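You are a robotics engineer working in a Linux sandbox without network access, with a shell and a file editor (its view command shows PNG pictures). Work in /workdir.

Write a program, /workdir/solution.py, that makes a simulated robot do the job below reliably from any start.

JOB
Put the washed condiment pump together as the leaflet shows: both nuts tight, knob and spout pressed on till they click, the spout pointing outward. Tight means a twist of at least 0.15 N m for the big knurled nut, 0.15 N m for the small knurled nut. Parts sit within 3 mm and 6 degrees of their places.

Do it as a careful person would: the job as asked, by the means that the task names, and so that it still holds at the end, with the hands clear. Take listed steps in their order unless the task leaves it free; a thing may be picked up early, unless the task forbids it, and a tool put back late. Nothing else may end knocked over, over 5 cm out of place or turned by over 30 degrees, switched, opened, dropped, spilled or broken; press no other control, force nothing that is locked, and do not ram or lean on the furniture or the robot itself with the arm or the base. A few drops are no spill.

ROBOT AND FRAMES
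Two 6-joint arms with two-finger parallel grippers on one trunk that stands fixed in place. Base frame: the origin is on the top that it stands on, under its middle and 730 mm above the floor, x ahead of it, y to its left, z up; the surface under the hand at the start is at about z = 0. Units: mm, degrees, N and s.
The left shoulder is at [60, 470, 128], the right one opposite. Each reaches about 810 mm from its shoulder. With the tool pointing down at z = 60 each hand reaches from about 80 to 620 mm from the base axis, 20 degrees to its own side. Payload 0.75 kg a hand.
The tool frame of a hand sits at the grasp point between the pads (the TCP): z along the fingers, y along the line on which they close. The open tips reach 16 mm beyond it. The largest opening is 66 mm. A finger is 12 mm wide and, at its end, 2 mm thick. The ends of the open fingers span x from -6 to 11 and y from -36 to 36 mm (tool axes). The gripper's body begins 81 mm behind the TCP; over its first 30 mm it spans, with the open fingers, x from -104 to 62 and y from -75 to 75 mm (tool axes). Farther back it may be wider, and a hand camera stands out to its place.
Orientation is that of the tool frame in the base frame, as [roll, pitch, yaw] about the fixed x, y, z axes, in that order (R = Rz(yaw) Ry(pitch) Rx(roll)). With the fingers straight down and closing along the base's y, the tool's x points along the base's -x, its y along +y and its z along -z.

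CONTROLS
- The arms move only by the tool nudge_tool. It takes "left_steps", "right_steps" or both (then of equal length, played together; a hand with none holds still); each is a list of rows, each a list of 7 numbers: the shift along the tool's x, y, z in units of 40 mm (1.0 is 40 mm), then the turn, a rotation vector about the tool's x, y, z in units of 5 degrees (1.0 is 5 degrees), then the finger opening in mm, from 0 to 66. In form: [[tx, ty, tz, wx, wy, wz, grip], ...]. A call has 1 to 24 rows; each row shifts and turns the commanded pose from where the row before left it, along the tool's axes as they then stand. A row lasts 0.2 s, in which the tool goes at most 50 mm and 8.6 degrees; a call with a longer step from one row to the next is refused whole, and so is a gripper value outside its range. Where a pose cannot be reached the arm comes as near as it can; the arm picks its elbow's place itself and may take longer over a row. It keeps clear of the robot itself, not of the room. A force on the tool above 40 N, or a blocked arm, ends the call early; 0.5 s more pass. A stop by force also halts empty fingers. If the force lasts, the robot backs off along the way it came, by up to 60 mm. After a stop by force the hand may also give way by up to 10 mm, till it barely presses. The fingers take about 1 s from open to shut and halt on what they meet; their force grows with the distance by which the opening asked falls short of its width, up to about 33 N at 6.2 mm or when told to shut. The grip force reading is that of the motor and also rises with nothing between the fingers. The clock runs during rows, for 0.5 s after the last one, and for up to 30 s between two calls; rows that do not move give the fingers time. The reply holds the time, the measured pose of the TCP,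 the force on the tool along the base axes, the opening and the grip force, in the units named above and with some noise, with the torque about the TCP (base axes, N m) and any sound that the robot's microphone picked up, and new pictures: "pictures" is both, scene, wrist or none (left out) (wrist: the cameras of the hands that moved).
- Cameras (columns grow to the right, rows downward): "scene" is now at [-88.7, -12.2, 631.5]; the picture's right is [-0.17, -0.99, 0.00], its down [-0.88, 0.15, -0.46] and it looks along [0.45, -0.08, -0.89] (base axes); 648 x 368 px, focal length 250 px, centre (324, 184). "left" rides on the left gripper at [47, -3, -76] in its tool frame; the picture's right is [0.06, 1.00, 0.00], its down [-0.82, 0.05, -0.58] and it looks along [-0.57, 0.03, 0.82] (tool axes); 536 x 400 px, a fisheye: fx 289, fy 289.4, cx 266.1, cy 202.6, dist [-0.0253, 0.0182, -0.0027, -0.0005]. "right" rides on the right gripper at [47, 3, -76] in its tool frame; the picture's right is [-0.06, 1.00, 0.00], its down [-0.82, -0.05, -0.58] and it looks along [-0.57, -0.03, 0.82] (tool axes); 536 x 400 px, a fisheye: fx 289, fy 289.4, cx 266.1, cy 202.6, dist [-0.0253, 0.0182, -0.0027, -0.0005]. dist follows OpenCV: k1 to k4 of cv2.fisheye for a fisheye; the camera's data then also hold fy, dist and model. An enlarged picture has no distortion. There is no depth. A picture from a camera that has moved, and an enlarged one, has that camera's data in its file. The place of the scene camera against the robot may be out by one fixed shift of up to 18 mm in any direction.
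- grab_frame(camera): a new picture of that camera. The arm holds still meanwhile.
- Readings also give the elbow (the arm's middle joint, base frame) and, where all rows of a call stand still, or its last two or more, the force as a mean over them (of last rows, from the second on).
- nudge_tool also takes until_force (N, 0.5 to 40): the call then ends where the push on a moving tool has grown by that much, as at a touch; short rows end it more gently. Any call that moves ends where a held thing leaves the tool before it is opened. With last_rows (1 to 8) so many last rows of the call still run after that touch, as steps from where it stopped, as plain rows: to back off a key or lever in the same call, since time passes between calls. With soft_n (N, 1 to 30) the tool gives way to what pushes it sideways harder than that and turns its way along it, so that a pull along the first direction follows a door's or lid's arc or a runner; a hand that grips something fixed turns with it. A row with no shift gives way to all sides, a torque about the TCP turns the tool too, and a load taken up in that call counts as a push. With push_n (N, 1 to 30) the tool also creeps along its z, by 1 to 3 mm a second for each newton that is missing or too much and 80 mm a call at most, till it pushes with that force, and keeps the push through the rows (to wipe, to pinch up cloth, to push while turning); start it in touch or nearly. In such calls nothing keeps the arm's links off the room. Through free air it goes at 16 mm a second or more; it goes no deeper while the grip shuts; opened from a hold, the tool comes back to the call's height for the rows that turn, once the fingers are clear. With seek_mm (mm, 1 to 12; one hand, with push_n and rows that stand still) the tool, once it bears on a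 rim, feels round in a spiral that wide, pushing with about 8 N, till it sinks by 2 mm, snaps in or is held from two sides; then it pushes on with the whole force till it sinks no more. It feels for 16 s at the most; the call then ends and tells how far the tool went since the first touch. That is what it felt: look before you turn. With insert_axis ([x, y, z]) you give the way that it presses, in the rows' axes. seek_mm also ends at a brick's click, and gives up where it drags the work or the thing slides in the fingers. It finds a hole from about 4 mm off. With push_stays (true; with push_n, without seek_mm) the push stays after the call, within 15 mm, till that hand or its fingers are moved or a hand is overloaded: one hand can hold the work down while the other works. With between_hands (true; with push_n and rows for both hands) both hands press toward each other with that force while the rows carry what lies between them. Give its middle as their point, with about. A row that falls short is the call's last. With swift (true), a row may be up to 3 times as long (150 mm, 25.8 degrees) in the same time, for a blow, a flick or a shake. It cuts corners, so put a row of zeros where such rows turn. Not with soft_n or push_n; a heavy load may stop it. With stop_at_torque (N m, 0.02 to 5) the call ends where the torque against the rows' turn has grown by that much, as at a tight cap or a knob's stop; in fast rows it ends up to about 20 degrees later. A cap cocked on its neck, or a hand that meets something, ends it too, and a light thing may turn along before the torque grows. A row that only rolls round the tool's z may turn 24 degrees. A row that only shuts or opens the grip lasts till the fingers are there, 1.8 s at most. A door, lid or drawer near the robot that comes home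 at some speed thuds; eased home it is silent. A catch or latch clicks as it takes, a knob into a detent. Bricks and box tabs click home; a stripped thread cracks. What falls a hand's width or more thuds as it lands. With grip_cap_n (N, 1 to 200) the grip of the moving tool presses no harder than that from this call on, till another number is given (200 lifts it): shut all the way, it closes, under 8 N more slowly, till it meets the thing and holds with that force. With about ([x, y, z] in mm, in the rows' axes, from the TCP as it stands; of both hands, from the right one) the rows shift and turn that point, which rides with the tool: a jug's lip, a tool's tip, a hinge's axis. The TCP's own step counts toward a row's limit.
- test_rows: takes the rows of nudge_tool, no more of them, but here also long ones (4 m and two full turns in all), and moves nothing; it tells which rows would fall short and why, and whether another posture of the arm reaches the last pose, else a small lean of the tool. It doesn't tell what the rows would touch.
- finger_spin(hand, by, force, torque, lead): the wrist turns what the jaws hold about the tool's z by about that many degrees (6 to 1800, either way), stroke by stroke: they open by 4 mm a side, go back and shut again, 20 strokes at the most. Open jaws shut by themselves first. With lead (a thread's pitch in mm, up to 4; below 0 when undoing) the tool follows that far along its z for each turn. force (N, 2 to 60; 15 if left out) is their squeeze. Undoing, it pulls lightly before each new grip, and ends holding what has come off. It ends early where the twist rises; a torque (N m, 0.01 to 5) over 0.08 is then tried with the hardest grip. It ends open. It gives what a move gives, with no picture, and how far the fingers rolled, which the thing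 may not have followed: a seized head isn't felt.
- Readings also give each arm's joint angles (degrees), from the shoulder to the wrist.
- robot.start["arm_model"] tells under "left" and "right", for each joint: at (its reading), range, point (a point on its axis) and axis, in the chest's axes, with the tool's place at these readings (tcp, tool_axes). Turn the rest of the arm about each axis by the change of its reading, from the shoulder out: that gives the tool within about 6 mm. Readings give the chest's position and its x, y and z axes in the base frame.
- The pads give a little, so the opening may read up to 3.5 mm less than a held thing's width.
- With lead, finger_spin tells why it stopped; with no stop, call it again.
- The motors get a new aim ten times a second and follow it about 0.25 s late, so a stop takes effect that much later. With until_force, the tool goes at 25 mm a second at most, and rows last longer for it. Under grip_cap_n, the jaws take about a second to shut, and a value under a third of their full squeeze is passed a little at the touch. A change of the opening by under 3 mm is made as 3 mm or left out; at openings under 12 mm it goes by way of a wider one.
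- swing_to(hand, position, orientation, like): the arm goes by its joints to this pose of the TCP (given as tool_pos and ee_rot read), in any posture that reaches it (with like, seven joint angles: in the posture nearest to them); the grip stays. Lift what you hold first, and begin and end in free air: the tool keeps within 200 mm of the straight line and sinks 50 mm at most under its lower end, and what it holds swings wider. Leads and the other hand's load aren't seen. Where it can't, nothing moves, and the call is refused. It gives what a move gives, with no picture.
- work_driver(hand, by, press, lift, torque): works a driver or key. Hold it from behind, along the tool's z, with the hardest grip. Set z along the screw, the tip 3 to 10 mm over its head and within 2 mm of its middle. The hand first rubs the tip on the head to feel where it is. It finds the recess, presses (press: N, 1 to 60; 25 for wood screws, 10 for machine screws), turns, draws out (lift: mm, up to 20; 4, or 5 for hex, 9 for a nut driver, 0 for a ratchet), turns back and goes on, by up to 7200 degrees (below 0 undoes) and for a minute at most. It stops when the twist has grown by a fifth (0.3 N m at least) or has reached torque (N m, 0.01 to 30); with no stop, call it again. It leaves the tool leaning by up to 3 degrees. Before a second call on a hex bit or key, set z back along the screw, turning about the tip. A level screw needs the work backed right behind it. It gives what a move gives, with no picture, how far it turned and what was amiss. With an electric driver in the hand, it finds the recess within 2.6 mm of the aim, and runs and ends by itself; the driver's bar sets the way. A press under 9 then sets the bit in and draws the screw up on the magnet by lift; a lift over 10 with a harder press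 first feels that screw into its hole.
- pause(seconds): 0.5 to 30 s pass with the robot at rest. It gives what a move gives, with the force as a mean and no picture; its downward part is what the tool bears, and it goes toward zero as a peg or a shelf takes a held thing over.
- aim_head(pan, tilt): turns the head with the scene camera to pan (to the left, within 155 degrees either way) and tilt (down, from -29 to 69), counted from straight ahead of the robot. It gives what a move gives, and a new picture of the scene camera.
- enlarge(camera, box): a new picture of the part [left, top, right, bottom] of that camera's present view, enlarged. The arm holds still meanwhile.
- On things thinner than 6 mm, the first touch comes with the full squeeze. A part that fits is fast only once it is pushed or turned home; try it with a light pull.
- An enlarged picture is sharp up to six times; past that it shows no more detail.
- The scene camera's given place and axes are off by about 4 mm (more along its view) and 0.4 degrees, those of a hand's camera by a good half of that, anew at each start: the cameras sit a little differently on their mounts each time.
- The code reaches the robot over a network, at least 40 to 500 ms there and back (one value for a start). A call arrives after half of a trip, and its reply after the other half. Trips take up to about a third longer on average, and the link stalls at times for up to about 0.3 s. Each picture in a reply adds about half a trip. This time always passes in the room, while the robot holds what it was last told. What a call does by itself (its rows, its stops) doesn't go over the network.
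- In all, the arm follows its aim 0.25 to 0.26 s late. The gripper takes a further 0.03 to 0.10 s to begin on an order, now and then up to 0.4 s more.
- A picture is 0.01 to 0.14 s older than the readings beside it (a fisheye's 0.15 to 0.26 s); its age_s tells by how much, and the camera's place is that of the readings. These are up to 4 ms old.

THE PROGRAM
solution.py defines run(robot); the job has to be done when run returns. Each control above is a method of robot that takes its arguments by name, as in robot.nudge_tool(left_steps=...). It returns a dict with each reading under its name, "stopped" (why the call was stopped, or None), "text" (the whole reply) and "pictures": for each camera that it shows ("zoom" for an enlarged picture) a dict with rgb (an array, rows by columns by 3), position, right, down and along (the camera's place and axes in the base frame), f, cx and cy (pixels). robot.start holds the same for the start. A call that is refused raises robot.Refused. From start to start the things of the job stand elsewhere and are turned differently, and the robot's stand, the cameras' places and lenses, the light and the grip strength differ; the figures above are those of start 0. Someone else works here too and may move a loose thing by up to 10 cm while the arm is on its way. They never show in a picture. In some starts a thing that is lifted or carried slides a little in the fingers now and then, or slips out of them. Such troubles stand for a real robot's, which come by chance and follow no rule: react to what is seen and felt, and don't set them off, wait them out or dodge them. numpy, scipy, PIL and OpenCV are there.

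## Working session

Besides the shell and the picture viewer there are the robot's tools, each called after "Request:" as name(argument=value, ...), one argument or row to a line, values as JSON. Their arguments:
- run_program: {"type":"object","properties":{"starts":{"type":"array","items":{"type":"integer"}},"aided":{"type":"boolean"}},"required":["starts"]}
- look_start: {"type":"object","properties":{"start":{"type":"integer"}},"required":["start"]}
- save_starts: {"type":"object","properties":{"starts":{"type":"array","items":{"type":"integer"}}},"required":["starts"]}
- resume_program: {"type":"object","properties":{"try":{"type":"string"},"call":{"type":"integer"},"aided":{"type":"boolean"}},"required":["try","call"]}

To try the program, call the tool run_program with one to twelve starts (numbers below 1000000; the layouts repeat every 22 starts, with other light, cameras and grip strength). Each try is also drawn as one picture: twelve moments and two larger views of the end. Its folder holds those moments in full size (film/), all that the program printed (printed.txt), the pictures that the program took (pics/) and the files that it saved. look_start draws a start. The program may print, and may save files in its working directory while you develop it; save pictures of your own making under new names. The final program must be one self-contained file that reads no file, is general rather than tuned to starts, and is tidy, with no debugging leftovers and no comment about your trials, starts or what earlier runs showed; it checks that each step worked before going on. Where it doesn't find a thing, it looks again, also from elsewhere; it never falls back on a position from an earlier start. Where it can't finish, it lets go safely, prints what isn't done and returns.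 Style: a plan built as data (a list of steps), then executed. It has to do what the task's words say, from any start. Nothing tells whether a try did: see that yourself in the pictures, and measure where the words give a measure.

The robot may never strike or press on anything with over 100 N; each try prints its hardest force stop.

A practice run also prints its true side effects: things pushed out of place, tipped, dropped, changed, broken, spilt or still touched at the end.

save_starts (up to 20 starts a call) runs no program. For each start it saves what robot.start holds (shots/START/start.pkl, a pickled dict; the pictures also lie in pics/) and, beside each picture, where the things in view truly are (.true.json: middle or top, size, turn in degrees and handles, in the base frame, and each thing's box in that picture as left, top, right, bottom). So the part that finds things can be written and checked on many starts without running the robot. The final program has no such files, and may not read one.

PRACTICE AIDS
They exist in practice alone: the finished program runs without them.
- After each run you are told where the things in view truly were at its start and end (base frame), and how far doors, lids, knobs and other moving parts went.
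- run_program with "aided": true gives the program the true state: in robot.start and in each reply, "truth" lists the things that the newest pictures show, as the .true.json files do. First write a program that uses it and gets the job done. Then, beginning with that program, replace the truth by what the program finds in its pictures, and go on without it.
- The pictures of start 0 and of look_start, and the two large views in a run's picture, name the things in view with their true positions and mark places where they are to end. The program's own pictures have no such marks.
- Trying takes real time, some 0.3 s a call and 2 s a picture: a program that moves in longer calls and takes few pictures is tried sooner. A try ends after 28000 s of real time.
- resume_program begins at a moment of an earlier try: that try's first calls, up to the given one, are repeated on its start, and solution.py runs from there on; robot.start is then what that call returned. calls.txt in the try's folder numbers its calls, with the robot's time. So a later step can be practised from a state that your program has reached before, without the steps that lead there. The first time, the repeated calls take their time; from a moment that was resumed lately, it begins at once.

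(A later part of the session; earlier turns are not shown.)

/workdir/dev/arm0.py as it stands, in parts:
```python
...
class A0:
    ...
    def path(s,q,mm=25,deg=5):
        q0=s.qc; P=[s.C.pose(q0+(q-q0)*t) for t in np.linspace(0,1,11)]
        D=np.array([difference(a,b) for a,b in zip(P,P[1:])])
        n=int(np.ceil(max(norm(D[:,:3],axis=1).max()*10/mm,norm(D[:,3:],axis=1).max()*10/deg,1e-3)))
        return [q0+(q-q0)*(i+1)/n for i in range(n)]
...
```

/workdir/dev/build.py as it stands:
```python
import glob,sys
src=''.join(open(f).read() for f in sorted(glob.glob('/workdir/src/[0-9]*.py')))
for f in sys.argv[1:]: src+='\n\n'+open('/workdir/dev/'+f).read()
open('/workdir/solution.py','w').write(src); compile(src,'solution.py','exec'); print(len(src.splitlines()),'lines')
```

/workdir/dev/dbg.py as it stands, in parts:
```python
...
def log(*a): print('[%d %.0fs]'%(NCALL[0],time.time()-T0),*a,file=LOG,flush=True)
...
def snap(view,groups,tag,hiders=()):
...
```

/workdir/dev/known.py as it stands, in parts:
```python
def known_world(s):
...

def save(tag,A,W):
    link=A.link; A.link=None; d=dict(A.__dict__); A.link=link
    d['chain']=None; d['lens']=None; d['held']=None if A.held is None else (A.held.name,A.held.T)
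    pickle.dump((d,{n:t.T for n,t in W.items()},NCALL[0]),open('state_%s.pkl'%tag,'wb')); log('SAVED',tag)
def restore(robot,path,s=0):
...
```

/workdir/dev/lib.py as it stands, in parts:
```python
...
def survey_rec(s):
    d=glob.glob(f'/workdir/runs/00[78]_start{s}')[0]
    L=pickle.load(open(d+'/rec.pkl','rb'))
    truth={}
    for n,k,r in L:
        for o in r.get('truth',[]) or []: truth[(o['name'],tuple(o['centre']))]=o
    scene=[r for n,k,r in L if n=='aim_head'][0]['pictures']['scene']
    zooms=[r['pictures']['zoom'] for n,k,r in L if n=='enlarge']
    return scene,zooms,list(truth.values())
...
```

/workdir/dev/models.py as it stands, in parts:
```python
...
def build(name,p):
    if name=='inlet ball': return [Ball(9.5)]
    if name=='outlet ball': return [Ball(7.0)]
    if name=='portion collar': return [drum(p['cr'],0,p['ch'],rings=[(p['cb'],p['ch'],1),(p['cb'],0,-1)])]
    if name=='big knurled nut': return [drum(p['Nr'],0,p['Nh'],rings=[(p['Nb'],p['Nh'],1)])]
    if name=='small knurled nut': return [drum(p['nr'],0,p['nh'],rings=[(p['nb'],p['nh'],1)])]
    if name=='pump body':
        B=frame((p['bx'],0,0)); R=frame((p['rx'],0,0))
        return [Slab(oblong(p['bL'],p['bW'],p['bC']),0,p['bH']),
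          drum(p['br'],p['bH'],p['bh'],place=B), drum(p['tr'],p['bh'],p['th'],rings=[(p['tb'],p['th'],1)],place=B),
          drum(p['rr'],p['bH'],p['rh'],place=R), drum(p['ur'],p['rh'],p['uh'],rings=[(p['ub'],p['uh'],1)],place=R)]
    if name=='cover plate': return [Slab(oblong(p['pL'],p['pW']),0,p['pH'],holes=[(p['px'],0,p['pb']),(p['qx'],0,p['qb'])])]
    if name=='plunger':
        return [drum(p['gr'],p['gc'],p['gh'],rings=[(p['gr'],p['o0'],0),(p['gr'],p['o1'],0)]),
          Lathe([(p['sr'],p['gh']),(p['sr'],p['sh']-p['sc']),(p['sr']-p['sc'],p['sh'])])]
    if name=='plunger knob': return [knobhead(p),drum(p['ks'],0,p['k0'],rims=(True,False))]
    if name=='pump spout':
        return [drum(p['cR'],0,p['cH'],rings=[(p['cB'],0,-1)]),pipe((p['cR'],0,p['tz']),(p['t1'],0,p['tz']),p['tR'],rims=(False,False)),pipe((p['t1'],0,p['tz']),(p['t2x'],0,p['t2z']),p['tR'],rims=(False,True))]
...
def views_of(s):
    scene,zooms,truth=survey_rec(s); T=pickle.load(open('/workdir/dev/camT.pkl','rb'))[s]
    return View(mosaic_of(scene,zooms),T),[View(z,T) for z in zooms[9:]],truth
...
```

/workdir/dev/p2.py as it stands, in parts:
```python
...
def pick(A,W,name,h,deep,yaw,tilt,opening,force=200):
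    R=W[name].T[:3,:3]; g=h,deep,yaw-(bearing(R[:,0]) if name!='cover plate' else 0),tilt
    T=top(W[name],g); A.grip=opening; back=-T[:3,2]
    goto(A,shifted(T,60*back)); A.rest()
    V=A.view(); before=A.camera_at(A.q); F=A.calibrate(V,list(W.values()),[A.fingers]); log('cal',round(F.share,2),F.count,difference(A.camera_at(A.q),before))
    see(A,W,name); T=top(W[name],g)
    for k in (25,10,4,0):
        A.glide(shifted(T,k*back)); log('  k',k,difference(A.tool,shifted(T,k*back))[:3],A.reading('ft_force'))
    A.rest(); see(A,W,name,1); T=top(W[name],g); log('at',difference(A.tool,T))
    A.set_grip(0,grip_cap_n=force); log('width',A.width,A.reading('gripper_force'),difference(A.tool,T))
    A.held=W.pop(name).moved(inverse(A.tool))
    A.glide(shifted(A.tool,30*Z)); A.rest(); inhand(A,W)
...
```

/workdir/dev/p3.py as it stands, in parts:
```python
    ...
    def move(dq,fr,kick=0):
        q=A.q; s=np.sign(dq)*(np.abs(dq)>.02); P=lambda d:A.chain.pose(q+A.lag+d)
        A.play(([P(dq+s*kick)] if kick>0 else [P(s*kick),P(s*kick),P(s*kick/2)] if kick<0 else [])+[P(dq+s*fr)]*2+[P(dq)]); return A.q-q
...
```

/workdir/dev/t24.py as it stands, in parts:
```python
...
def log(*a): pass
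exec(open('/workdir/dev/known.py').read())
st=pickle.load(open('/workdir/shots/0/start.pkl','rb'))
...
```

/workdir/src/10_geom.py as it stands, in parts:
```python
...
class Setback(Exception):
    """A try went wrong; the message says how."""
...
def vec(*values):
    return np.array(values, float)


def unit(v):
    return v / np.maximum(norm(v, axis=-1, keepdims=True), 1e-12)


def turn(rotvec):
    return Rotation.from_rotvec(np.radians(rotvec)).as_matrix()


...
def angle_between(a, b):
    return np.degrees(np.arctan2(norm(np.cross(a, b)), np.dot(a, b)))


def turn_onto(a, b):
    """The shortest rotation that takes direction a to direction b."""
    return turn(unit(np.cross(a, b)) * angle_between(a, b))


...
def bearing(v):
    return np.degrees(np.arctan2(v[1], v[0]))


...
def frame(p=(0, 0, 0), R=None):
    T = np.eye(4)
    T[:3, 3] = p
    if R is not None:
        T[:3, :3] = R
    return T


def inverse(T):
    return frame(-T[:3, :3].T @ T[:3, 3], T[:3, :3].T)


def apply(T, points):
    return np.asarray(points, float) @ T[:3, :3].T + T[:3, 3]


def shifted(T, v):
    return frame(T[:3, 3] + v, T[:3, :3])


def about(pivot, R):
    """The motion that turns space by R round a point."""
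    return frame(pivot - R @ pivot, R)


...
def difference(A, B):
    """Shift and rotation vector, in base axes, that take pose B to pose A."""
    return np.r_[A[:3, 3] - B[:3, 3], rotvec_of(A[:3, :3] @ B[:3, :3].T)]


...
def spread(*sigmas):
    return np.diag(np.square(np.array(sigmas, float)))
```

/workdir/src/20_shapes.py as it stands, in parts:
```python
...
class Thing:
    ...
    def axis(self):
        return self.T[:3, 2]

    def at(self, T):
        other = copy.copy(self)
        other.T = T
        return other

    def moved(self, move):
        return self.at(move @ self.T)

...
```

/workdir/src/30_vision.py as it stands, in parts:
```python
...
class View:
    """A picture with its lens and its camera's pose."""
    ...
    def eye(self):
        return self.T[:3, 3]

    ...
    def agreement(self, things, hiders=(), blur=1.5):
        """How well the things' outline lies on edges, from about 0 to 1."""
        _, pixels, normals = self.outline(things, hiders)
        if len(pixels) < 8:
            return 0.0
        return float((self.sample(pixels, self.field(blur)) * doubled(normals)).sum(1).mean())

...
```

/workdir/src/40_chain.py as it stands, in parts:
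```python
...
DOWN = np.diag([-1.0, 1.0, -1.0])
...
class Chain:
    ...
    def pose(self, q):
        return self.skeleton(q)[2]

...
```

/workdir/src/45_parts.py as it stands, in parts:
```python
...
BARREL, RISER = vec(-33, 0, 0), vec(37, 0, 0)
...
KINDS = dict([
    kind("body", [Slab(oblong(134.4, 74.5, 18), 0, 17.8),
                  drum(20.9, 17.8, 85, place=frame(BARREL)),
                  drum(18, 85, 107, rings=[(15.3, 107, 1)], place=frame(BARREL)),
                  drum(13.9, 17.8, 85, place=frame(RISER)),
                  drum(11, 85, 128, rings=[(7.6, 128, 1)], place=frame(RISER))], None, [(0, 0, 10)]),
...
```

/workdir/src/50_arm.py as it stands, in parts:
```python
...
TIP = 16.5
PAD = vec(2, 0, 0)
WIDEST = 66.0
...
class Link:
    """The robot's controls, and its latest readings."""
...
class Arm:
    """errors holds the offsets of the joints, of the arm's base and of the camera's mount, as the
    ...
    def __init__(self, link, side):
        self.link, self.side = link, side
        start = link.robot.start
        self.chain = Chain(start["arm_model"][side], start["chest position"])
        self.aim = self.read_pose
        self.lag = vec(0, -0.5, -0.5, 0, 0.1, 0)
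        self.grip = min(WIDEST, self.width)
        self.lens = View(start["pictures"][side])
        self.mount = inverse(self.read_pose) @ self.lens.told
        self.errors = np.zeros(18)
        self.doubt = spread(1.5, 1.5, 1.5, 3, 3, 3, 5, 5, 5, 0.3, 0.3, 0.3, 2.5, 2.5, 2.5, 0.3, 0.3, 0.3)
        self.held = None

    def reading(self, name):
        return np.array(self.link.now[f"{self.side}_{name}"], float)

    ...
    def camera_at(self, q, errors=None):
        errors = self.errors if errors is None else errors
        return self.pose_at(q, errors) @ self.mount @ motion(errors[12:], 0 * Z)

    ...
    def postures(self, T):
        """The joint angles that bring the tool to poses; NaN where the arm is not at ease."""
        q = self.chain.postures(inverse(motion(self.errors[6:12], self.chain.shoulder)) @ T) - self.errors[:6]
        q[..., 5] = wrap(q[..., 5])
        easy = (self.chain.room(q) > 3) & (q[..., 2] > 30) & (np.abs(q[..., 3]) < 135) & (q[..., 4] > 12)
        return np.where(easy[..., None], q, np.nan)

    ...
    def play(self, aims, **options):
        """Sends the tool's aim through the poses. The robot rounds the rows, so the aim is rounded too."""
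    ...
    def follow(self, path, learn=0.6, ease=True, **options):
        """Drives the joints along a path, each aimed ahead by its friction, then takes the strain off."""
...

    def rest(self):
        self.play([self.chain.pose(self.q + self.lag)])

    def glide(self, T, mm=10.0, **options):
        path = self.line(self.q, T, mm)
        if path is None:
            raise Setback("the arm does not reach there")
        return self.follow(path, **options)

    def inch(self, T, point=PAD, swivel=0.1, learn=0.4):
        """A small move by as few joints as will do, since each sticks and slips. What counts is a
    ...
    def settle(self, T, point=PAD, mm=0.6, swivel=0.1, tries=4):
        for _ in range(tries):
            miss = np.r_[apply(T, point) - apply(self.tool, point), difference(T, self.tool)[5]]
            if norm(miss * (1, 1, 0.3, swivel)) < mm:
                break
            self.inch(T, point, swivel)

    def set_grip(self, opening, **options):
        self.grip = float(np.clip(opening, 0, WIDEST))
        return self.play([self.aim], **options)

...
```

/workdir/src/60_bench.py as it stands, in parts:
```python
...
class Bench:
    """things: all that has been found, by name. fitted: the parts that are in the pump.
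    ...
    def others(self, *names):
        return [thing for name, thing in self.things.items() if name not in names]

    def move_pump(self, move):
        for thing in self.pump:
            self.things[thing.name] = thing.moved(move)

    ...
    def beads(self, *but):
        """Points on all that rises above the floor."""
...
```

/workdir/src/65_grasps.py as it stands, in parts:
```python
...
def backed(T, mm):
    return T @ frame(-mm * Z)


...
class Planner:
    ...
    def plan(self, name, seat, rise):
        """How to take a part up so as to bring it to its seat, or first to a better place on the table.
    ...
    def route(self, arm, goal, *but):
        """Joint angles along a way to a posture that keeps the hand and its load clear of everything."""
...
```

View /workdir/start0/pics/000_scene.png

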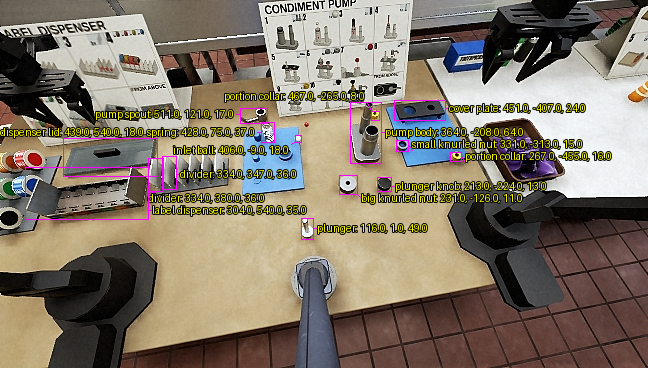

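View /workdir/pics/leaf0.png

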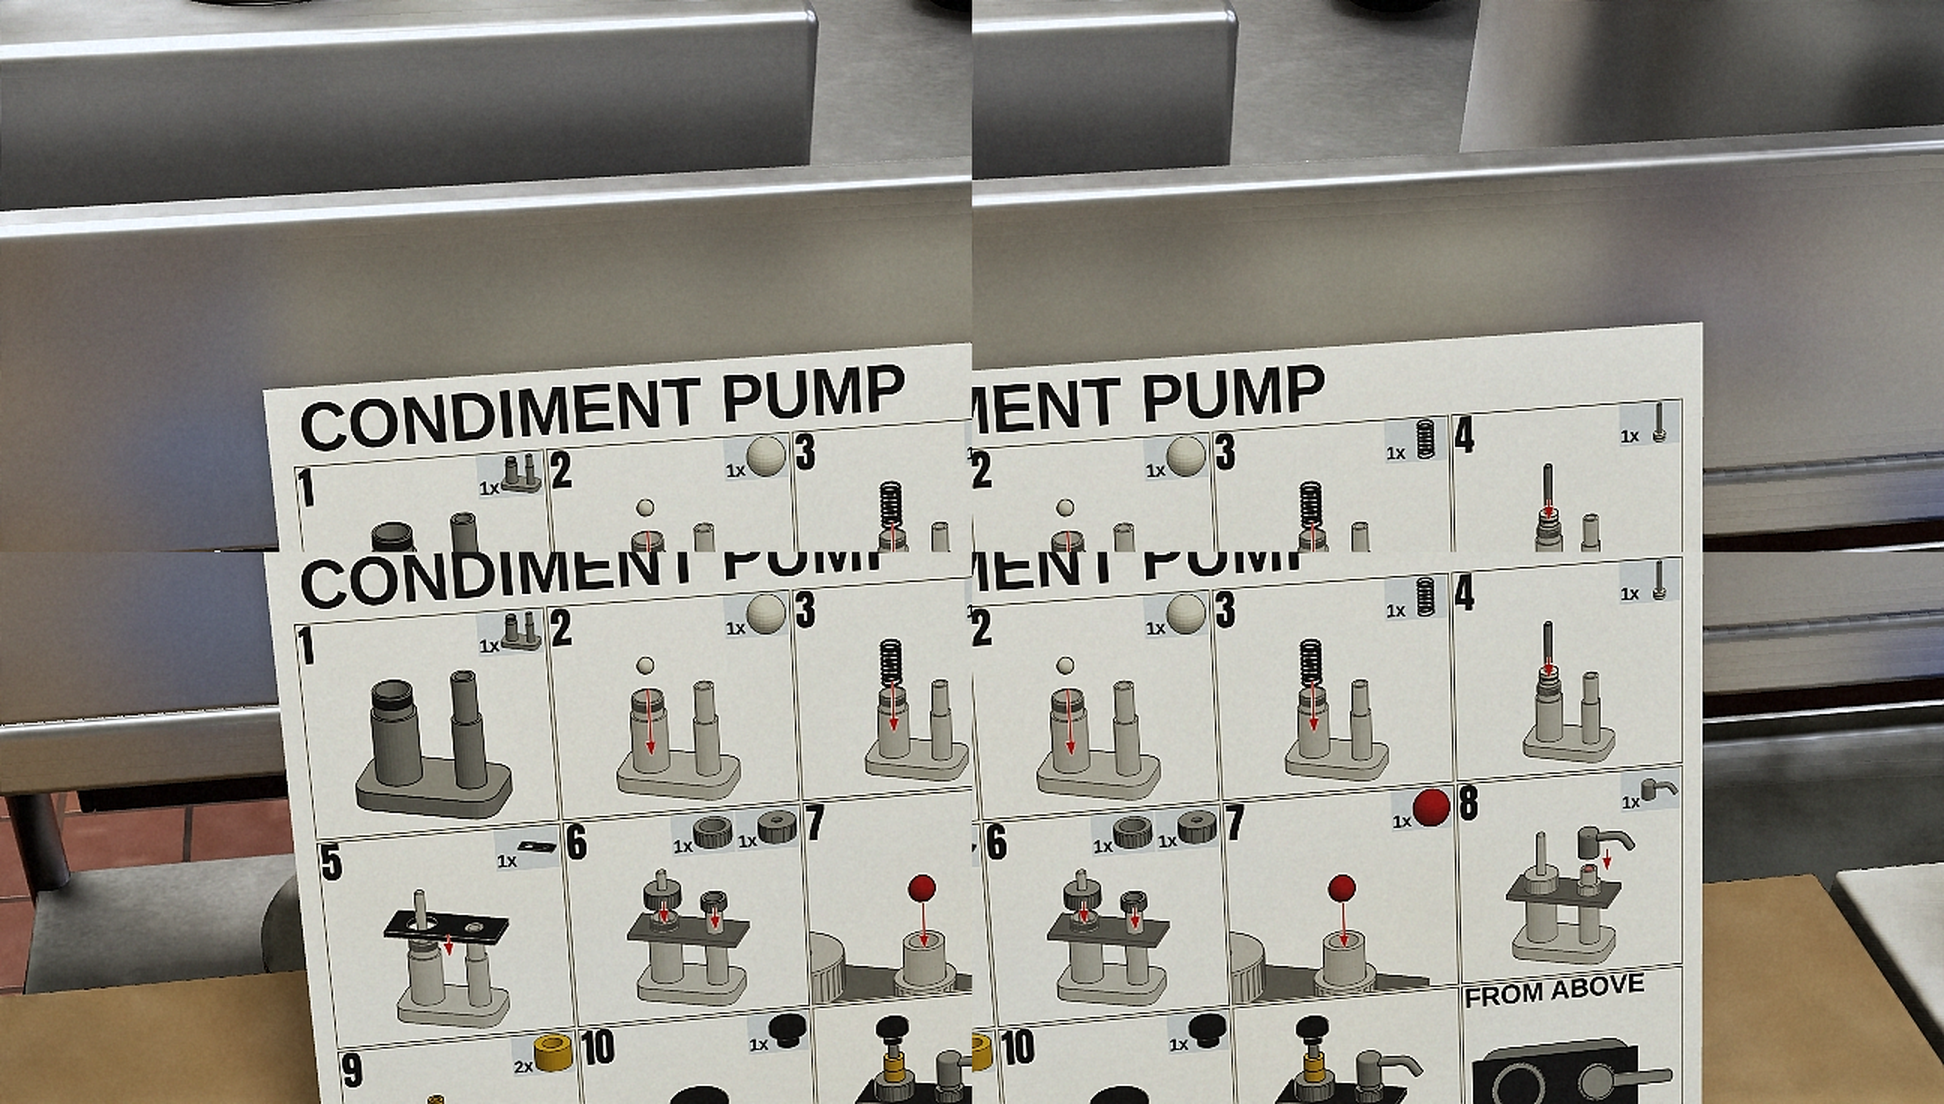

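View /workdir/pics/m0.png

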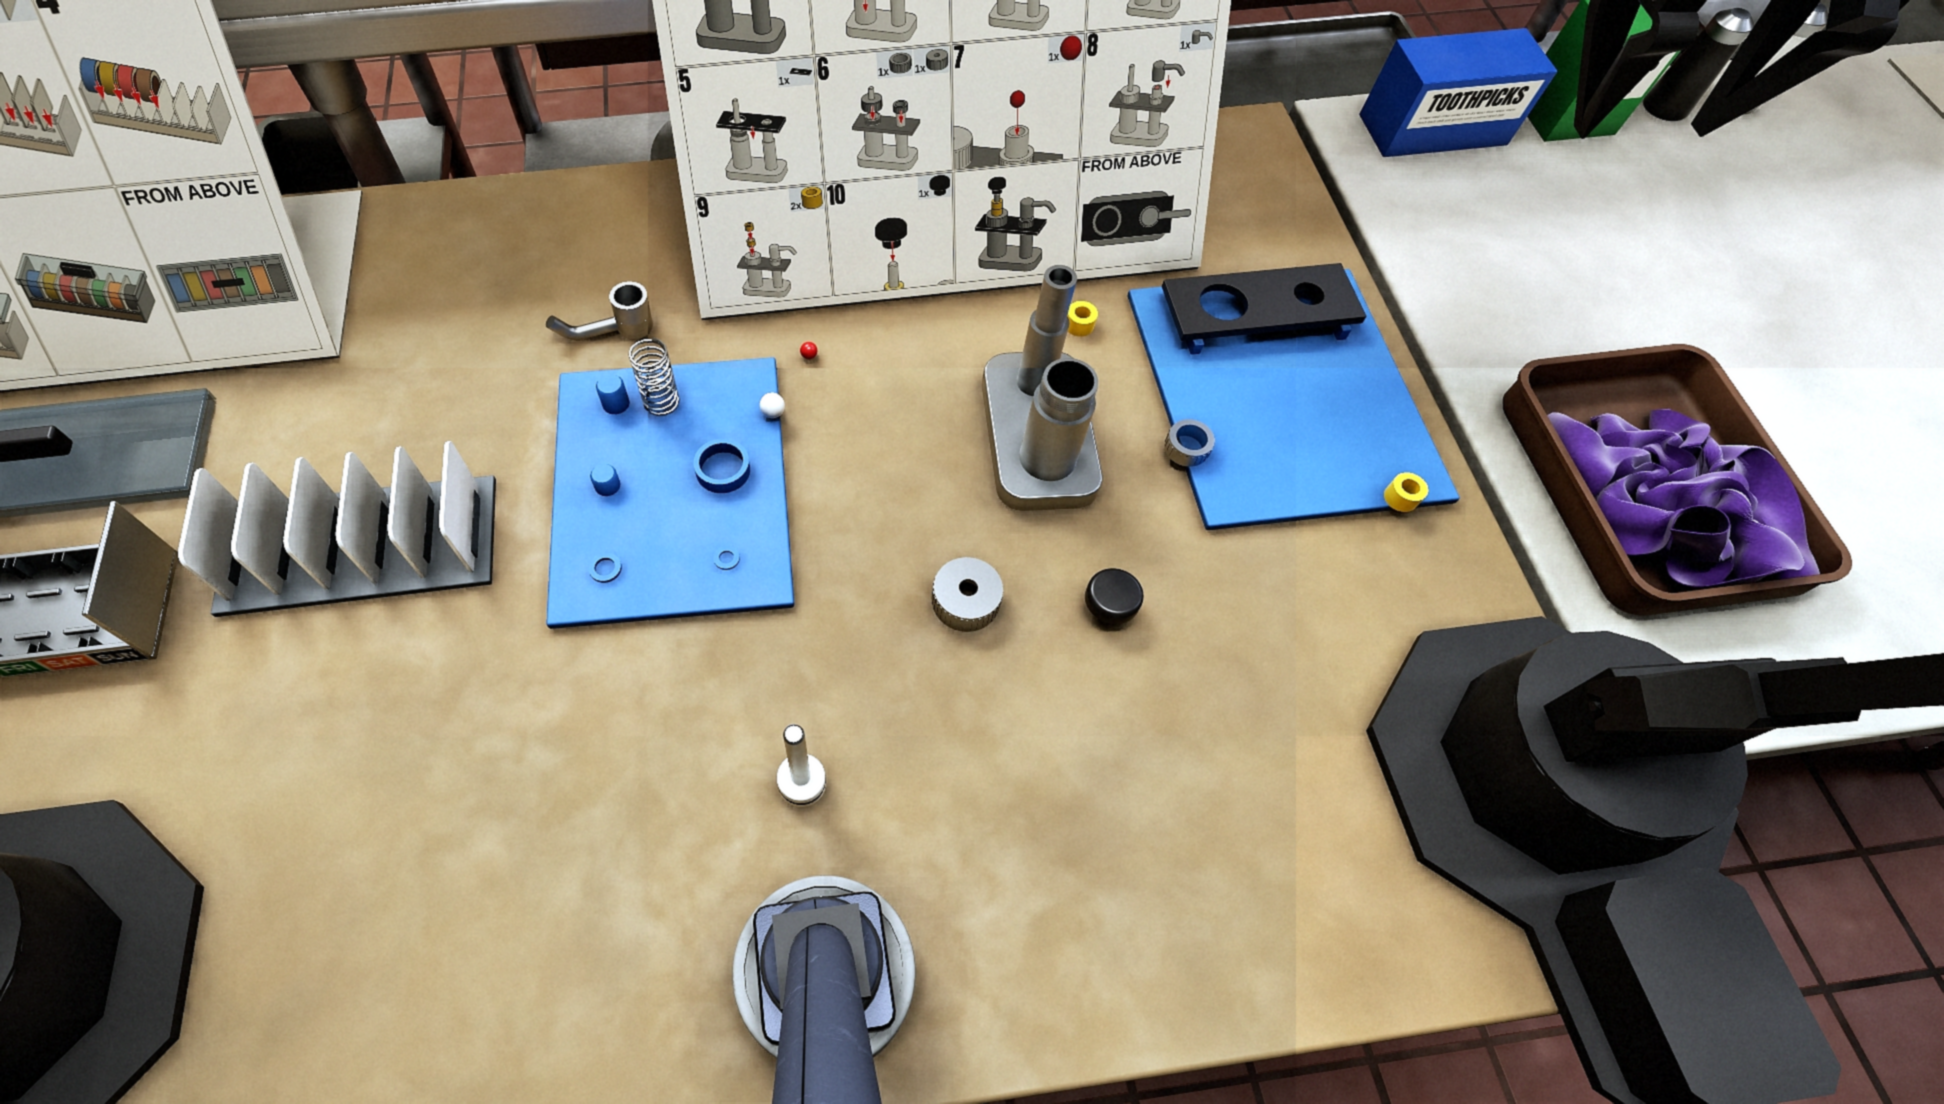

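```bash
cd /workdir; cat > src/75_eyes.py <<'EOF'


# ---------------------------------------------------------------------------
# Close looks with a hand's camera.
# ---------------------------------------------------------------------------

SURE = 0.5


def level(T):
    """The pose stood upright on the table."""
    return frame(T[:3, 3] * (1, 1, 0), turn(Z * bearing(T[:3, 0])))


def carried(old, new):
    """The motion from one pose of a part to another, less the spin where that is of no account."""
    if old.name in UNSYMMETRIC:
        return new.T @ inverse(old.T)
    return shifted(about(old.middle, turn_onto(old.axis, new.axis)), new.middle - old.middle)


def along_axes(R, shifts, turns):
    """A doubt with these scatters along and round the axes of R."""
    both = np.kron(np.eye(2), R)
    return both @ spread(*shifts, *turns) @ both.T


def refit(thing, view, pivot, doubt, hiders, anew=False):
    """The thing where the view shows it, and how well it shows. A spring has to be tried in several spins."""
    trials = []
    for spin in range(0, 360, 40) if anew and thing.name == "spring" else (0,):
        spun = thing.moved(about(thing.middle, turn(thing.axis * spin)))
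        loose = np.r_[0 * Z, thing.axis] * (10 if thing.name == "spring" else 0)
        found = sight([spun], view, pivot, doubt + np.outer(loose, loose), hiders)
        trials.append(spun.moved(found.move))
    return max(((trial, view.agreement([trial], hiders)) for trial in trials), key=lambda pair: pair[1])


class Eyes:
    def __init__(self, bench):
        self.bench = bench

    @staticmethod
    def hiders(arm):
        return [arm.fingers] + ([] if arm.held is None else [arm.load])

    def take_bearings(self, arm, rolls=(0,)):
        """Sets the arm's idea of its pose right by all that is known on the bench."""
        view = arm.view()
        return arm.calibrate(view, self.bench.others(), self.hiders(arm), rolls).share > 0.55

    def see(self, arm, name, mm):
        """Finds a part again, within a few times mm of where it was."""
        thing = self.bench.things[name]
        view = arm.view(thing.beads())
        tilt = 0.3 if abs(thing.axis[2]) > 0.9995 else 2 * mm
        doubt = spread(mm, mm, 0.4 + 0.1 * tilt, tilt, tilt, 1.5 * mm)
        seen, score = refit(thing, view, thing.middle, doubt, [arm.fingers] + self.bench.others(name), mm > 1)
        if score < SURE:
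            raise Setback(f"the {name} is not where it was")
        self.bench.things[name] = seen
        return carried(thing, seen)

    def see_load(self, arm, view, fresh=False):
        """Finds how a part sits in the fingers: it may have slid up or down, or swung round the pads."""
        load, tool = arm.load, arm.tool
        doubt = along_axes(tool[:3, :3], (0.3, 1.0 if fresh else 0.3, 0.3), (1.0, 2.0, 1.0)) + spread(0, 0, 1.5, 0, 0, 0)
        pivot = apply(tool, PAD + (TIP - BITE) * Z)
        seen, score = refit(load, view, pivot, doubt, [arm.fingers] + self.bench.pump)
        if score < SURE:
            seen, score = refit(load, view, pivot, 9 * doubt, [arm.fingers] + self.bench.pump, True)
        if score < SURE:
            raise Setback(f"the {load.name} has shifted in the fingers")
        arm.held = seen.moved(inverse(tool))

    def see_touching(self, arm, view, lead, height):
        """The same for a part whose point lead is known to bear on a rim at this height."""
        load = arm.load
        point = apply(load.T, lead)
        ray = unit(point - view.eye)
        load = load.at(shifted(load.T, ray * (height - point[2]) / ray[2]))
        doubt = spread(1, 1, 0.1, 0, 0, 0) + along_axes(arm.tool[:3, :3], 0 * Z, (0.3, 0.5, 0.3))
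        seen, score = refit(load, view, apply(load.T, lead), doubt, [arm.fingers] + self.bench.pump)
        if score >= SURE:
            arm.held = seen.moved(inverse(arm.tool))

    def see_pump(self, arm, view, mm=1.0):
        """Finds the pump again, with what is in it."""
        body = self.bench.things["body"]
        back = level(body.T) @ inverse(body.T)
        things = [thing.moved(back) for thing in self.bench.pump]
        found = sight(things, view, apply(back @ body.T, 100 * Z), spread(mm, mm, 0.6, 0.25, 0.25, 0.7 * mm), self.hiders(arm))
        if found.share < SURE:
            raise Setback("the pump is not where it was")
        self.bench.move_pump(found.move @ back)

    def see_fitted(self, arm, view, name, mm):
        """Finds how high a part stands in the pump, and how it leans. Tells whether it shows."""
        thing = self.bench.things[name]
        doubt = spread(0.3, 0.3, mm, 1.5, 1.5, 3 if name in UNSYMMETRIC else 0.01)
        seen, score = refit(thing, view, thing.T[:3, 3], doubt, self.hiders(arm) + self.bench.others(name))
        if score >= SURE:
            self.bench.things[name] = seen
        return score >= SURE
EOF
cat > src/80_hands.py <<'EOF'


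# ---------------------------------------------------------------------------
# Handling parts.
# ---------------------------------------------------------------------------

Entry = namedtuple("Entry", "on mouth lead slack")
Entry.__doc__ = """A narrow place on a part's way in: its point lead has to meet the point mouth of
another part to within slack."""
PARKING = vec(330, 480, 290)
HOVER = 2.5


class Hands:
    def __init__(self, link, bench):
        self.link, self.bench = link, bench
        self.arms = [Arm(link, "right"), Arm(link, "left")]
        self.eyes = Eyes(bench)
        self.planner = Planner(self.arms, bench)
        self.calibrated = set()

    @staticmethod
    def parking(arm):
        return frame(PARKING * (1, np.sign(arm.chain.shoulder[1]), 1), DOWN)

    def wake(self, arm):
        """Raises an arm from wherever it starts and swings it aside."""
        arm.grip = WIDEST
        arm.play([shifted(arm.aim, max(0, PARKING[2] - arm.aim[2, 3]) * Z)])
        arm.swing(self.parking(arm))

    def go(self, arm, T, *but):
        goal = arm.postures(T)
        if np.isnan(goal).any():
            raise Setback("the arm does not reach there")
        if arm.follow(self.planner.route(arm, goal, *but))["stopped"]:
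            raise Setback("the arm met something on its way")

    def calibrate(self, arm):
        """Shows the bench to an arm's camera from several sides."""
        side = np.sign(arm.chain.shoulder[1])
        tour = (((300, 190, 290), 0, 0), ((330, 130, 250), 80, 0), ((300, 40, 230), 150, 15), ((270, 250, 230), -60, 20))
        sure = False
        for spot, yaw, tilt in tour:
            self.go(arm, frame(vec(*spot) * (1, side, 1), turn(Z * yaw * -side) @ turn(Y * tilt) @ DOWN))
            sure |= self.eyes.take_bearings(arm, (0,) if sure else (-6, -3, 0, 3, 6))
        if not sure:
            raise Setback(f"the {arm.side} hand's camera does not make out the bench")
        self.calibrated.add(arm)

    def pick(self, choice):
        """Takes a part up as chosen. Returns how far it lay from where it was thought to be."""
        arm, name = choice.arm, choice.thing.name
        self.bench.things[name] = choice.thing
        T = choice.thing.T @ choice.grasp
        arm.grip = choice.opening
        self.go(arm, backed(T, BACK_OFF))
        self.eyes.take_bearings(arm)
        T = self.eyes.see(arm, name, 2.0) @ T
        arm.glide(backed(T, 14))
        self.eyes.take_bearings(arm)
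        T = self.eyes.see(arm, name, 1.0) @ T
        arm.glide(backed(T, 3), 5)
        arm.settle(T, mm=0.8, tries=3)
        arm.set_grip(0)
        if not -4 < arm.width - GRIPS[name].width < 3:
            raise Setback(f"the fingers did not close on the {name}")
        held = self.bench.things.pop(name).moved(inverse(arm.tool))
        arm.held = held.at(shifted(held.T, -Y * apply(held.T, apply(inverse(held.T), PAD + (TIP - BITE) * Z) * Z)[1]))
        arm.glide(shifted(arm.tool, 25 * Z))
        self.eyes.see_load(arm, arm.view(arm.load.beads()), fresh=True)

    @staticmethod
    def tool_for(arm, goal, lead=0 * Z, tool=None):
        """The tool's pose that brings the held part's point lead to a pose."""
        tool = arm.tool if tool is None else tool
        load = arm.held.moved(tool)
        R = goal[:3, :3] @ load.T[:3, :3].T if load.name in UNSYMMETRIC else turn_onto(load.axis, goal[:3, 2])
        return frame(goal[:3, 3] + R @ (tool[:3, 3] - apply(load.T, lead)), R @ tool[:3, :3])

    def let_go(self, arm, opening, back=BACK_OFF):
        load = arm.load
        arm.set_grip(opening)
        arm.held = None
        self.bench.things[load.name] = load
        arm.glide(backed(arm.tool, back))

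    def put_down(self, choice):
        arm = choice.arm
        planned = choice.goal @ choice.grasp
        self.go(arm, shifted(self.tool_for(arm, choice.goal, tool=planned), 25 * Z))
        self.eyes.take_bearings(arm)
        self.eyes.see_load(arm, arm.view(arm.load.beads()))
        T = self.tool_for(arm, choice.goal)
        arm.glide(shifted(T, 4 * Z))
        arm.glide(shifted(T, -1 * Z), 2.5, learn=0)
        self.let_go(arm, choice.opening)

    def mouth(self, entry):
        """Where a part has to enter: upright, and turned like the body."""
        body = self.bench.things["body"].T
        return frame(apply(self.bench.things[entry.on].T, entry.mouth), body[:3, :3])

    def offset(self, arm, entry):
        return apply(arm.load.T, entry.lead) - self.mouth(entry)[:3, 3]

    def look_in(self, arm, entry, touching=False):
        """Finds the pump and the held part in one picture."""
        view = arm.view(np.concatenate([self.bench.things["body"].beads(), arm.load.beads()]))
        self.eyes.see_pump(arm, view)
        if entry.on != "body":
            self.eyes.see_fitted(arm, view, entry.on, 0.3)
        if touching:
            self.eyes.see_touching(arm, view, entry.lead, self.mouth(entry)[2, 3])
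        else:
            self.eyes.see_load(arm, view)

    def over(self, arm, entry, height, aside=0 * Z):
        return self.tool_for(arm, shifted(self.mouth(entry), height * Z + aside), entry.lead)

    def enter(self, arm, entry):
        """Gets the held part past a narrow place."""
        point = lambda: apply(arm.held.T, entry.lead)
        swivel = 0.6 if arm.held.name == "cover plate" else 0.1
        arm.glide(self.over(arm, entry, 6))
        self.look_in(arm, entry)
        for attempt in range(20):
            arm.settle(self.over(arm, entry, HOVER), point(), 0.8 * entry.slack, swivel)
            arm.inch(self.over(arm, entry, -3), point(), swivel, learn=0)
            if self.offset(arm, entry)[2] < -1.5:
                arm.glide(self.over(arm, entry, -6), 2, learn=0)
            self.look_in(arm, entry)
            if self.offset(arm, entry)[2] < -3:
                return
            self.look_in(arm, entry, touching=True)
        raise Setback(f"the {arm.held.name} does not go in")
EOF
python - <<'EOF'
import re
p='/workdir/src/50_arm.py'; s=open(p).read()
s=s.replace('''    def rest(self):
''','''    def swing(self, T):
        angles = Rotation.from_matrix(T[:3, :3]).as_euler("xyz", True)
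        self.link("swing_to", hand=self.side, position=T[:3, 3].tolist(), orientation=angles.tolist())
        self.aim = T

    def rest(self):
''')
open(p,'w').write(s)
EOF
cat > dev/trace.py <<'EOF'
import inspect
def trace(cls,name,after):
    f=getattr(cls,name)
    def g(self,*a,**k):
        try: r=f(self,*a,**k)
        except Setback as e: log('SETBACK in',name,e); raise
        after(self,r,*a,**k); return r
    setattr(cls,name,g)
_refit=refit
def refit(thing,view,pivot,doubt,hiders,anew=False):
    r=_refit(thing,view,pivot,doubt,hiders,anew); who=inspect.stack()[1].function
    log(' ',who,thing.name,'%.2f'%r[1],difference(r[0].T,thing.T),snap(view,[[r[0]],[h for h in hiders if h.name=='fingers']],who+'_'+thing.name,hiders))
    return r
_cal=Arm.calibrate
def cal(self,view,things,hiders,rolls=(0,)):
    b=self.camera_at(self.q); F=_cal(self,view,things,hiders,rolls)
    log('  cal',self.side,'%.2f'%F.share,F.count,difference(self.camera_at(self.q),b),snap(view,[things,hiders],'cal',hiders) if F.share<.6 else ''); return F
Arm.calibrate=cal
_sight=sight
def sight(things,view,pivot,doubt,hiders=(),rolls=(0,)):
    F=_sight(things,view,pivot,doubt,hiders,rolls)
    if inspect.stack()[1].function=='see_pump':
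        log('  pump %.2f'%F.share,F.count,difference(F.move@frame(pivot),frame(pivot)),snap(view,[[t.moved(F.move) for t in things],list(hiders)],'pump',hiders))
    return F
def _inch(self,r,T,point=PAD,*a,**k): log('    inch miss',apply(self.tool,point)-apply(T,point),difference(self.tool,T)[3:],'F',self.reading('ft_force'))
trace(Arm,'inch',_inch)
def _glide(self,r,T,*a,**k): log('    glide miss',difference(self.tool,T),'F',self.reading('ft_force'))
trace(Arm,'glide',_glide)
trace(Arm,'set_grip',lambda self,r,o,**k: log('    grip',o,self.width,self.reading('gripper_force')))
trace(Hands,'go',lambda self,r,arm,T,*a: log('go',arm.side,arm.q,'miss',difference(arm.tool,T),'lag',arm.lag))
trace(Hands,'look_in',lambda self,r,arm,entry,**k: log('OFFSET',k,self.offset(arm,entry),'lean %.1f'%angle_between(arm.load.axis,Z)))
def _plan(self,r,name,*a): c,d=r; log('PLAN',name,'direct' if d else 'relay',c.arm.side,'cost %.1f'%c.cost,'open',c.opening,'tilt',np.degrees(np.arctan2(c.grasp[2,0],-c.grasp[2,2])).round(),c.arm.postures(c.thing.T@c.grasp),c.arm.postures(c.goal@c.grasp),c.goal[:3,3])
trace(Planner,'plan',_plan)

def save(tag,H):
    pk=lambda t: None if t is None else (t.name,t.T)
    d=dict(arms=[{k:(pk(v) if k=='held' else v) for k,v in a.__dict__.items() if k!='link'} for a in H.arms],things={n:t.T for n,t in H.bench.things.items()},
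           fitted=H.bench.fitted,clutter=H.bench.clutter,cal=[a in H.calibrated for a in H.arms],n=NCALL[0],now={k:v for k,v in H.link.now.items() if k not in('pictures','truth')},extra=getattr(H,'extra',None))
    for a in d['arms']:
        a['chain']=a['chain'].__dict__; a['lens']=dict(a['lens'].__dict__,image=None)
    pickle.dump(d,open('state_%s.pkl'%tag.replace(' ','_'),'wb')); log('SAVED',tag,'call',NCALL[0])
def restore(robot,path,cls=None):
    d=pickle.load(open('/workdir/runs/'+path,'rb')); NCALL[0]=d['n']; cls=cls or Hands
    link=Link(robot); link.now={**d['now'],**robot.start}; B=Bench(); B.things={n:KINDS[n].thing.at(T) for n,T in d['things'].items()}; B.fitted=d['fitted']; B.clutter=d['clutter']
    H=cls.__new__(cls); H.link=link; H.bench=B; H.arms=[]
    for a in d['arms']:
        A=Arm.__new__(Arm); A.__dict__=dict(a,link=link); A.chain=Chain.__new__(Chain); A.chain.__dict__=a['chain']; A.lens=View.__new__(View); A.lens.__dict__=a['lens']
        A.held=None if a['held'] is None else KINDS[a['held'][0]].thing.at(a['held'][1]); H.arms.append(A)
    H.eyes=Eyes(B); H.planner=Planner(H.arms,B); H.calibrated={A for A,c in zip(H.arms,d['cal']) if c}; H.extra=d['extra']
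    return H
EOF
python - <<'EOF'
s=open('/workdir/dev/known.py').read(); open('/workdir/dev/known.py','w').write(s[:s.index('def save(')])
EOF
cat > dev/p4.py <<'EOF'
MOUTH=Entry('body',BARREL+107*Z,0*Z,.4); RTOP=Entry('body',RISER+128*Z,0*Z,.4); ROD=Entry('plunger',97.5*Z,0*Z,.4)
def fetch(H,name,seat,entry):
    B=H.bench; A=H.arms[0]; seat=B.things['body'].T@frame(seat)
    rise=H.mouth(entry)[2,3]-entry.lead[2]+20-seat[2,3]
    c,d=H.planner.plan(name,seat,rise); H.pick(c)
    if not d: H.put_down(c); return fetch(H,name,apply(inverse(B.things['body'].T),seat[:3,3]),entry)
    H.go(A,shifted(H.tool_for(A,c.goal,tool=c.goal@c.grasp),rise*Z)); H.eyes.take_bearings(A); H.look_in(A,entry); return c
def lower(H,A,p,mm=8,**k):
    A.glide(H.tool_for(A,H.bench.things['body'].T@frame(p)),mm,**k); log('LOWERED',apply(inverse(H.bench.things['body'].T),A.load.T[:3,3])-p)
def done(H,A,name,p,opening):
    H.let_go(A,opening); B=H.bench; B.fitted.append(name)
    if p is not None: B.things[name]=B.things[name].at(B.things['body'].T@frame(p))
EOF
cat > dev/p5.py <<'EOF'
def run(robot):
    L=Link(robot); B=Bench(); H=Hands(L,B); A=H.arms[0]
    B.things=known_world(0); B.things['leaflet']=KINDS['leaflet'].thing.at(frame((515,-170,0),turn(Z*4)@turn(Y*119.5)))
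    for a in H.arms: H.wake(a)
    H.calibrate(A); save('cal',H)
    c=fetch(H,'inlet ball',BARREL+106*Z,MOUTH); lower(H,A,BARREL+110*Z); A.settle(H.over(A,MOUTH,-1),mm=1.5); done(H,A,'inlet ball',BARREL+18*Z,27); save('ball',H)
    c=fetch(H,'spring',BARREL+68*Z,MOUTH); H.enter(A,MOUTH._replace(slack=1.2)); lower(H,A,BARREL+68*Z); done(H,A,'spring',BARREL+18*Z,36); save('spring',H)
    c=fetch(H,'plunger',BARREL+78*Z,MOUTH); save('plunger_held',H); H.enter(A,MOUTH); lower(H,A,BARREL+82*Z); done(H,A,'plunger',BARREL+76*Z,24)
    V=A.view(np.concatenate([t.beads() for t in B.pump])); H.eyes.see_pump(A,V); H.eyes.see_fitted(A,V,'plunger',5); log(apply(inverse(B.things['body'].T),B.things['plunger'].T[:3,3])); save('plunger',H)
EOF
cat > /tmp/t.py <<'EOF'
import sys; sys.path.insert(0,'/workdir/dev')
from lib import *
import models as m
M,Zs,truth=m.views_of(0)
best=[]
for yaw in range(-10,11,2):
    u=KINDS['leaflet'].thing.at(frame((515,-170,0),turn(Z*yaw)@turn(Y*119.5))); F=sight([u],M,u.T[:3,3],spread(10,10,.5,.3,.3,3)); best.append((F.share,yaw,F.move@u.T))
b=max(best,key=lambda b:b[0]); print(b); print(KINDS['leaflet'].thing.at(b[2]).beads().max(0))
EOF
python /tmp/t.py; python dev/build.py dbg.py known.py trace.py p4.py p5.py
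```

```text
(0.9722222222222222, -2, array([[  -0.49,    0.01,    0.87,  516.62],
       [  -0.  ,    1.  ,   -0.01, -170.33],
       [  -0.87,   -0.01,   -0.49,    1.69],
       [   0.  ,    0.  ,    0.  ,    1.  ]]))
[665.25  41.02 267.3 ]
1590 lines
```

```bash
cd /workdir; sed -i 's/frame((515,-170,0),turn(Z\*4)@turn(Y\*119.5))/frame((516.6,-170.3,1.7),turn(Z*-0.4)@turn(Y*119.5))/' dev/p5.py; python dev/build.py dbg.py known.py trace.py p4.py p5.py; wc -l src/*
```

```text
1590 lines
  105 src/10_geom.py
  270 src/20_shapes.py
  201 src/30_vision.py
   66 src/40_chain.py
   78 src/45_parts.py
  216 src/50_arm.py
   73 src/60_bench.py
  210 src/65_grasps.py
  104 src/75_eyes.py
  136 src/80_hands.py
 1459 total
```

Request:
run_program(
  starts=[0],
  aided=true,
)

```text
start 0: the program ran to its end; ended at 137 s after 86 calls; force stops 0; side effects: none; picture: runs/029_start0/film.png
truly, at the start (base frame, mm): pump body middle [364.0, -208.0, 64.0], turned -5.0 degrees; inlet ball middle [406.0, -9.0, 18.0], turned 36.0 degrees; outlet ball middle [464.0, -43.0, 7.0], turned -135.0 degrees; spring middle [428.0, 75.0, 37.0], turned -17.0 degrees; plunger middle [116.0, 1.0, 49.0], turned -24.0 degrees; cover plate middle [451.0, -407.0, 24.0], turned -91.0 degrees; portion collar middle [267.0, -455.0, 16.0], turned 30.0 degrees; portion collar middle [467.0, -265.0, 8.0], turned 19.0 degrees; big knurled nut middle [231.0, -126.0, 11.0], turned -151.0 degrees; small knurled nut middle [331.0, -313.0, 15.0], turned -177.0 degrees; plunger knob middle [213.0, -224.0, 13.0], turned 66.0 degrees; pump spout middle [511.0, 121.0, 17.0], turned 95.0 degrees; divider middle [334.0, 380.0, 36.0], turned -90.0 degrees; dispenser lid middle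 [439.0, 540.0, 18.0], turned -90.0 degrees; divider middle [334.0, 347.0, 36.0], turned -90.0 degrees; label dispenser middle [304.0, 540.0, 35.0], turned -90.0 degrees
truly, at the end (base frame, mm): pump body middle [364.0, -208.0, 64.0], turned -5.0 degrees; inlet ball middle [330.0, -204.0, 28.0], turned 25.0 degrees; outlet ball middle [464.0, -43.0, 7.0], turned -135.0 degrees; spring middle [329.0, -204.0, 47.0], turned 94.0 degrees; plunger middle [331.0, -205.0, 125.0], turned -65.0 degrees; cover plate middle [451.0, -407.0, 24.0], turned -91.0 degrees; portion collar middle [267.0, -455.0, 16.0], turned 30.0 degrees; portion collar middle [467.0, -265.0, 8.0], turned 19.0 degrees; big knurled nut middle [231.0, -126.0, 11.0], turned -151.0 degrees; small knurled nut middle [331.0, -313.0, 15.0], turned -177.0 degrees; plunger knob middle [213.0, -224.0, 13.0], turned 66.0 degrees; pump spout middle [511.0, 121.0, 17.0], turned 95.0 degrees; divider middle [334.0, 380.0, 36.0], turned -90.0 degrees; label dispenser middle [304.0, 540.0, 35.0], turned -90.0 degrees; divider middle [334.0, 347.0, 36.0], turned -90.0 degrees; drying board middle [377.0, -406.0, 10.0], turned -91.0 degrees
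```

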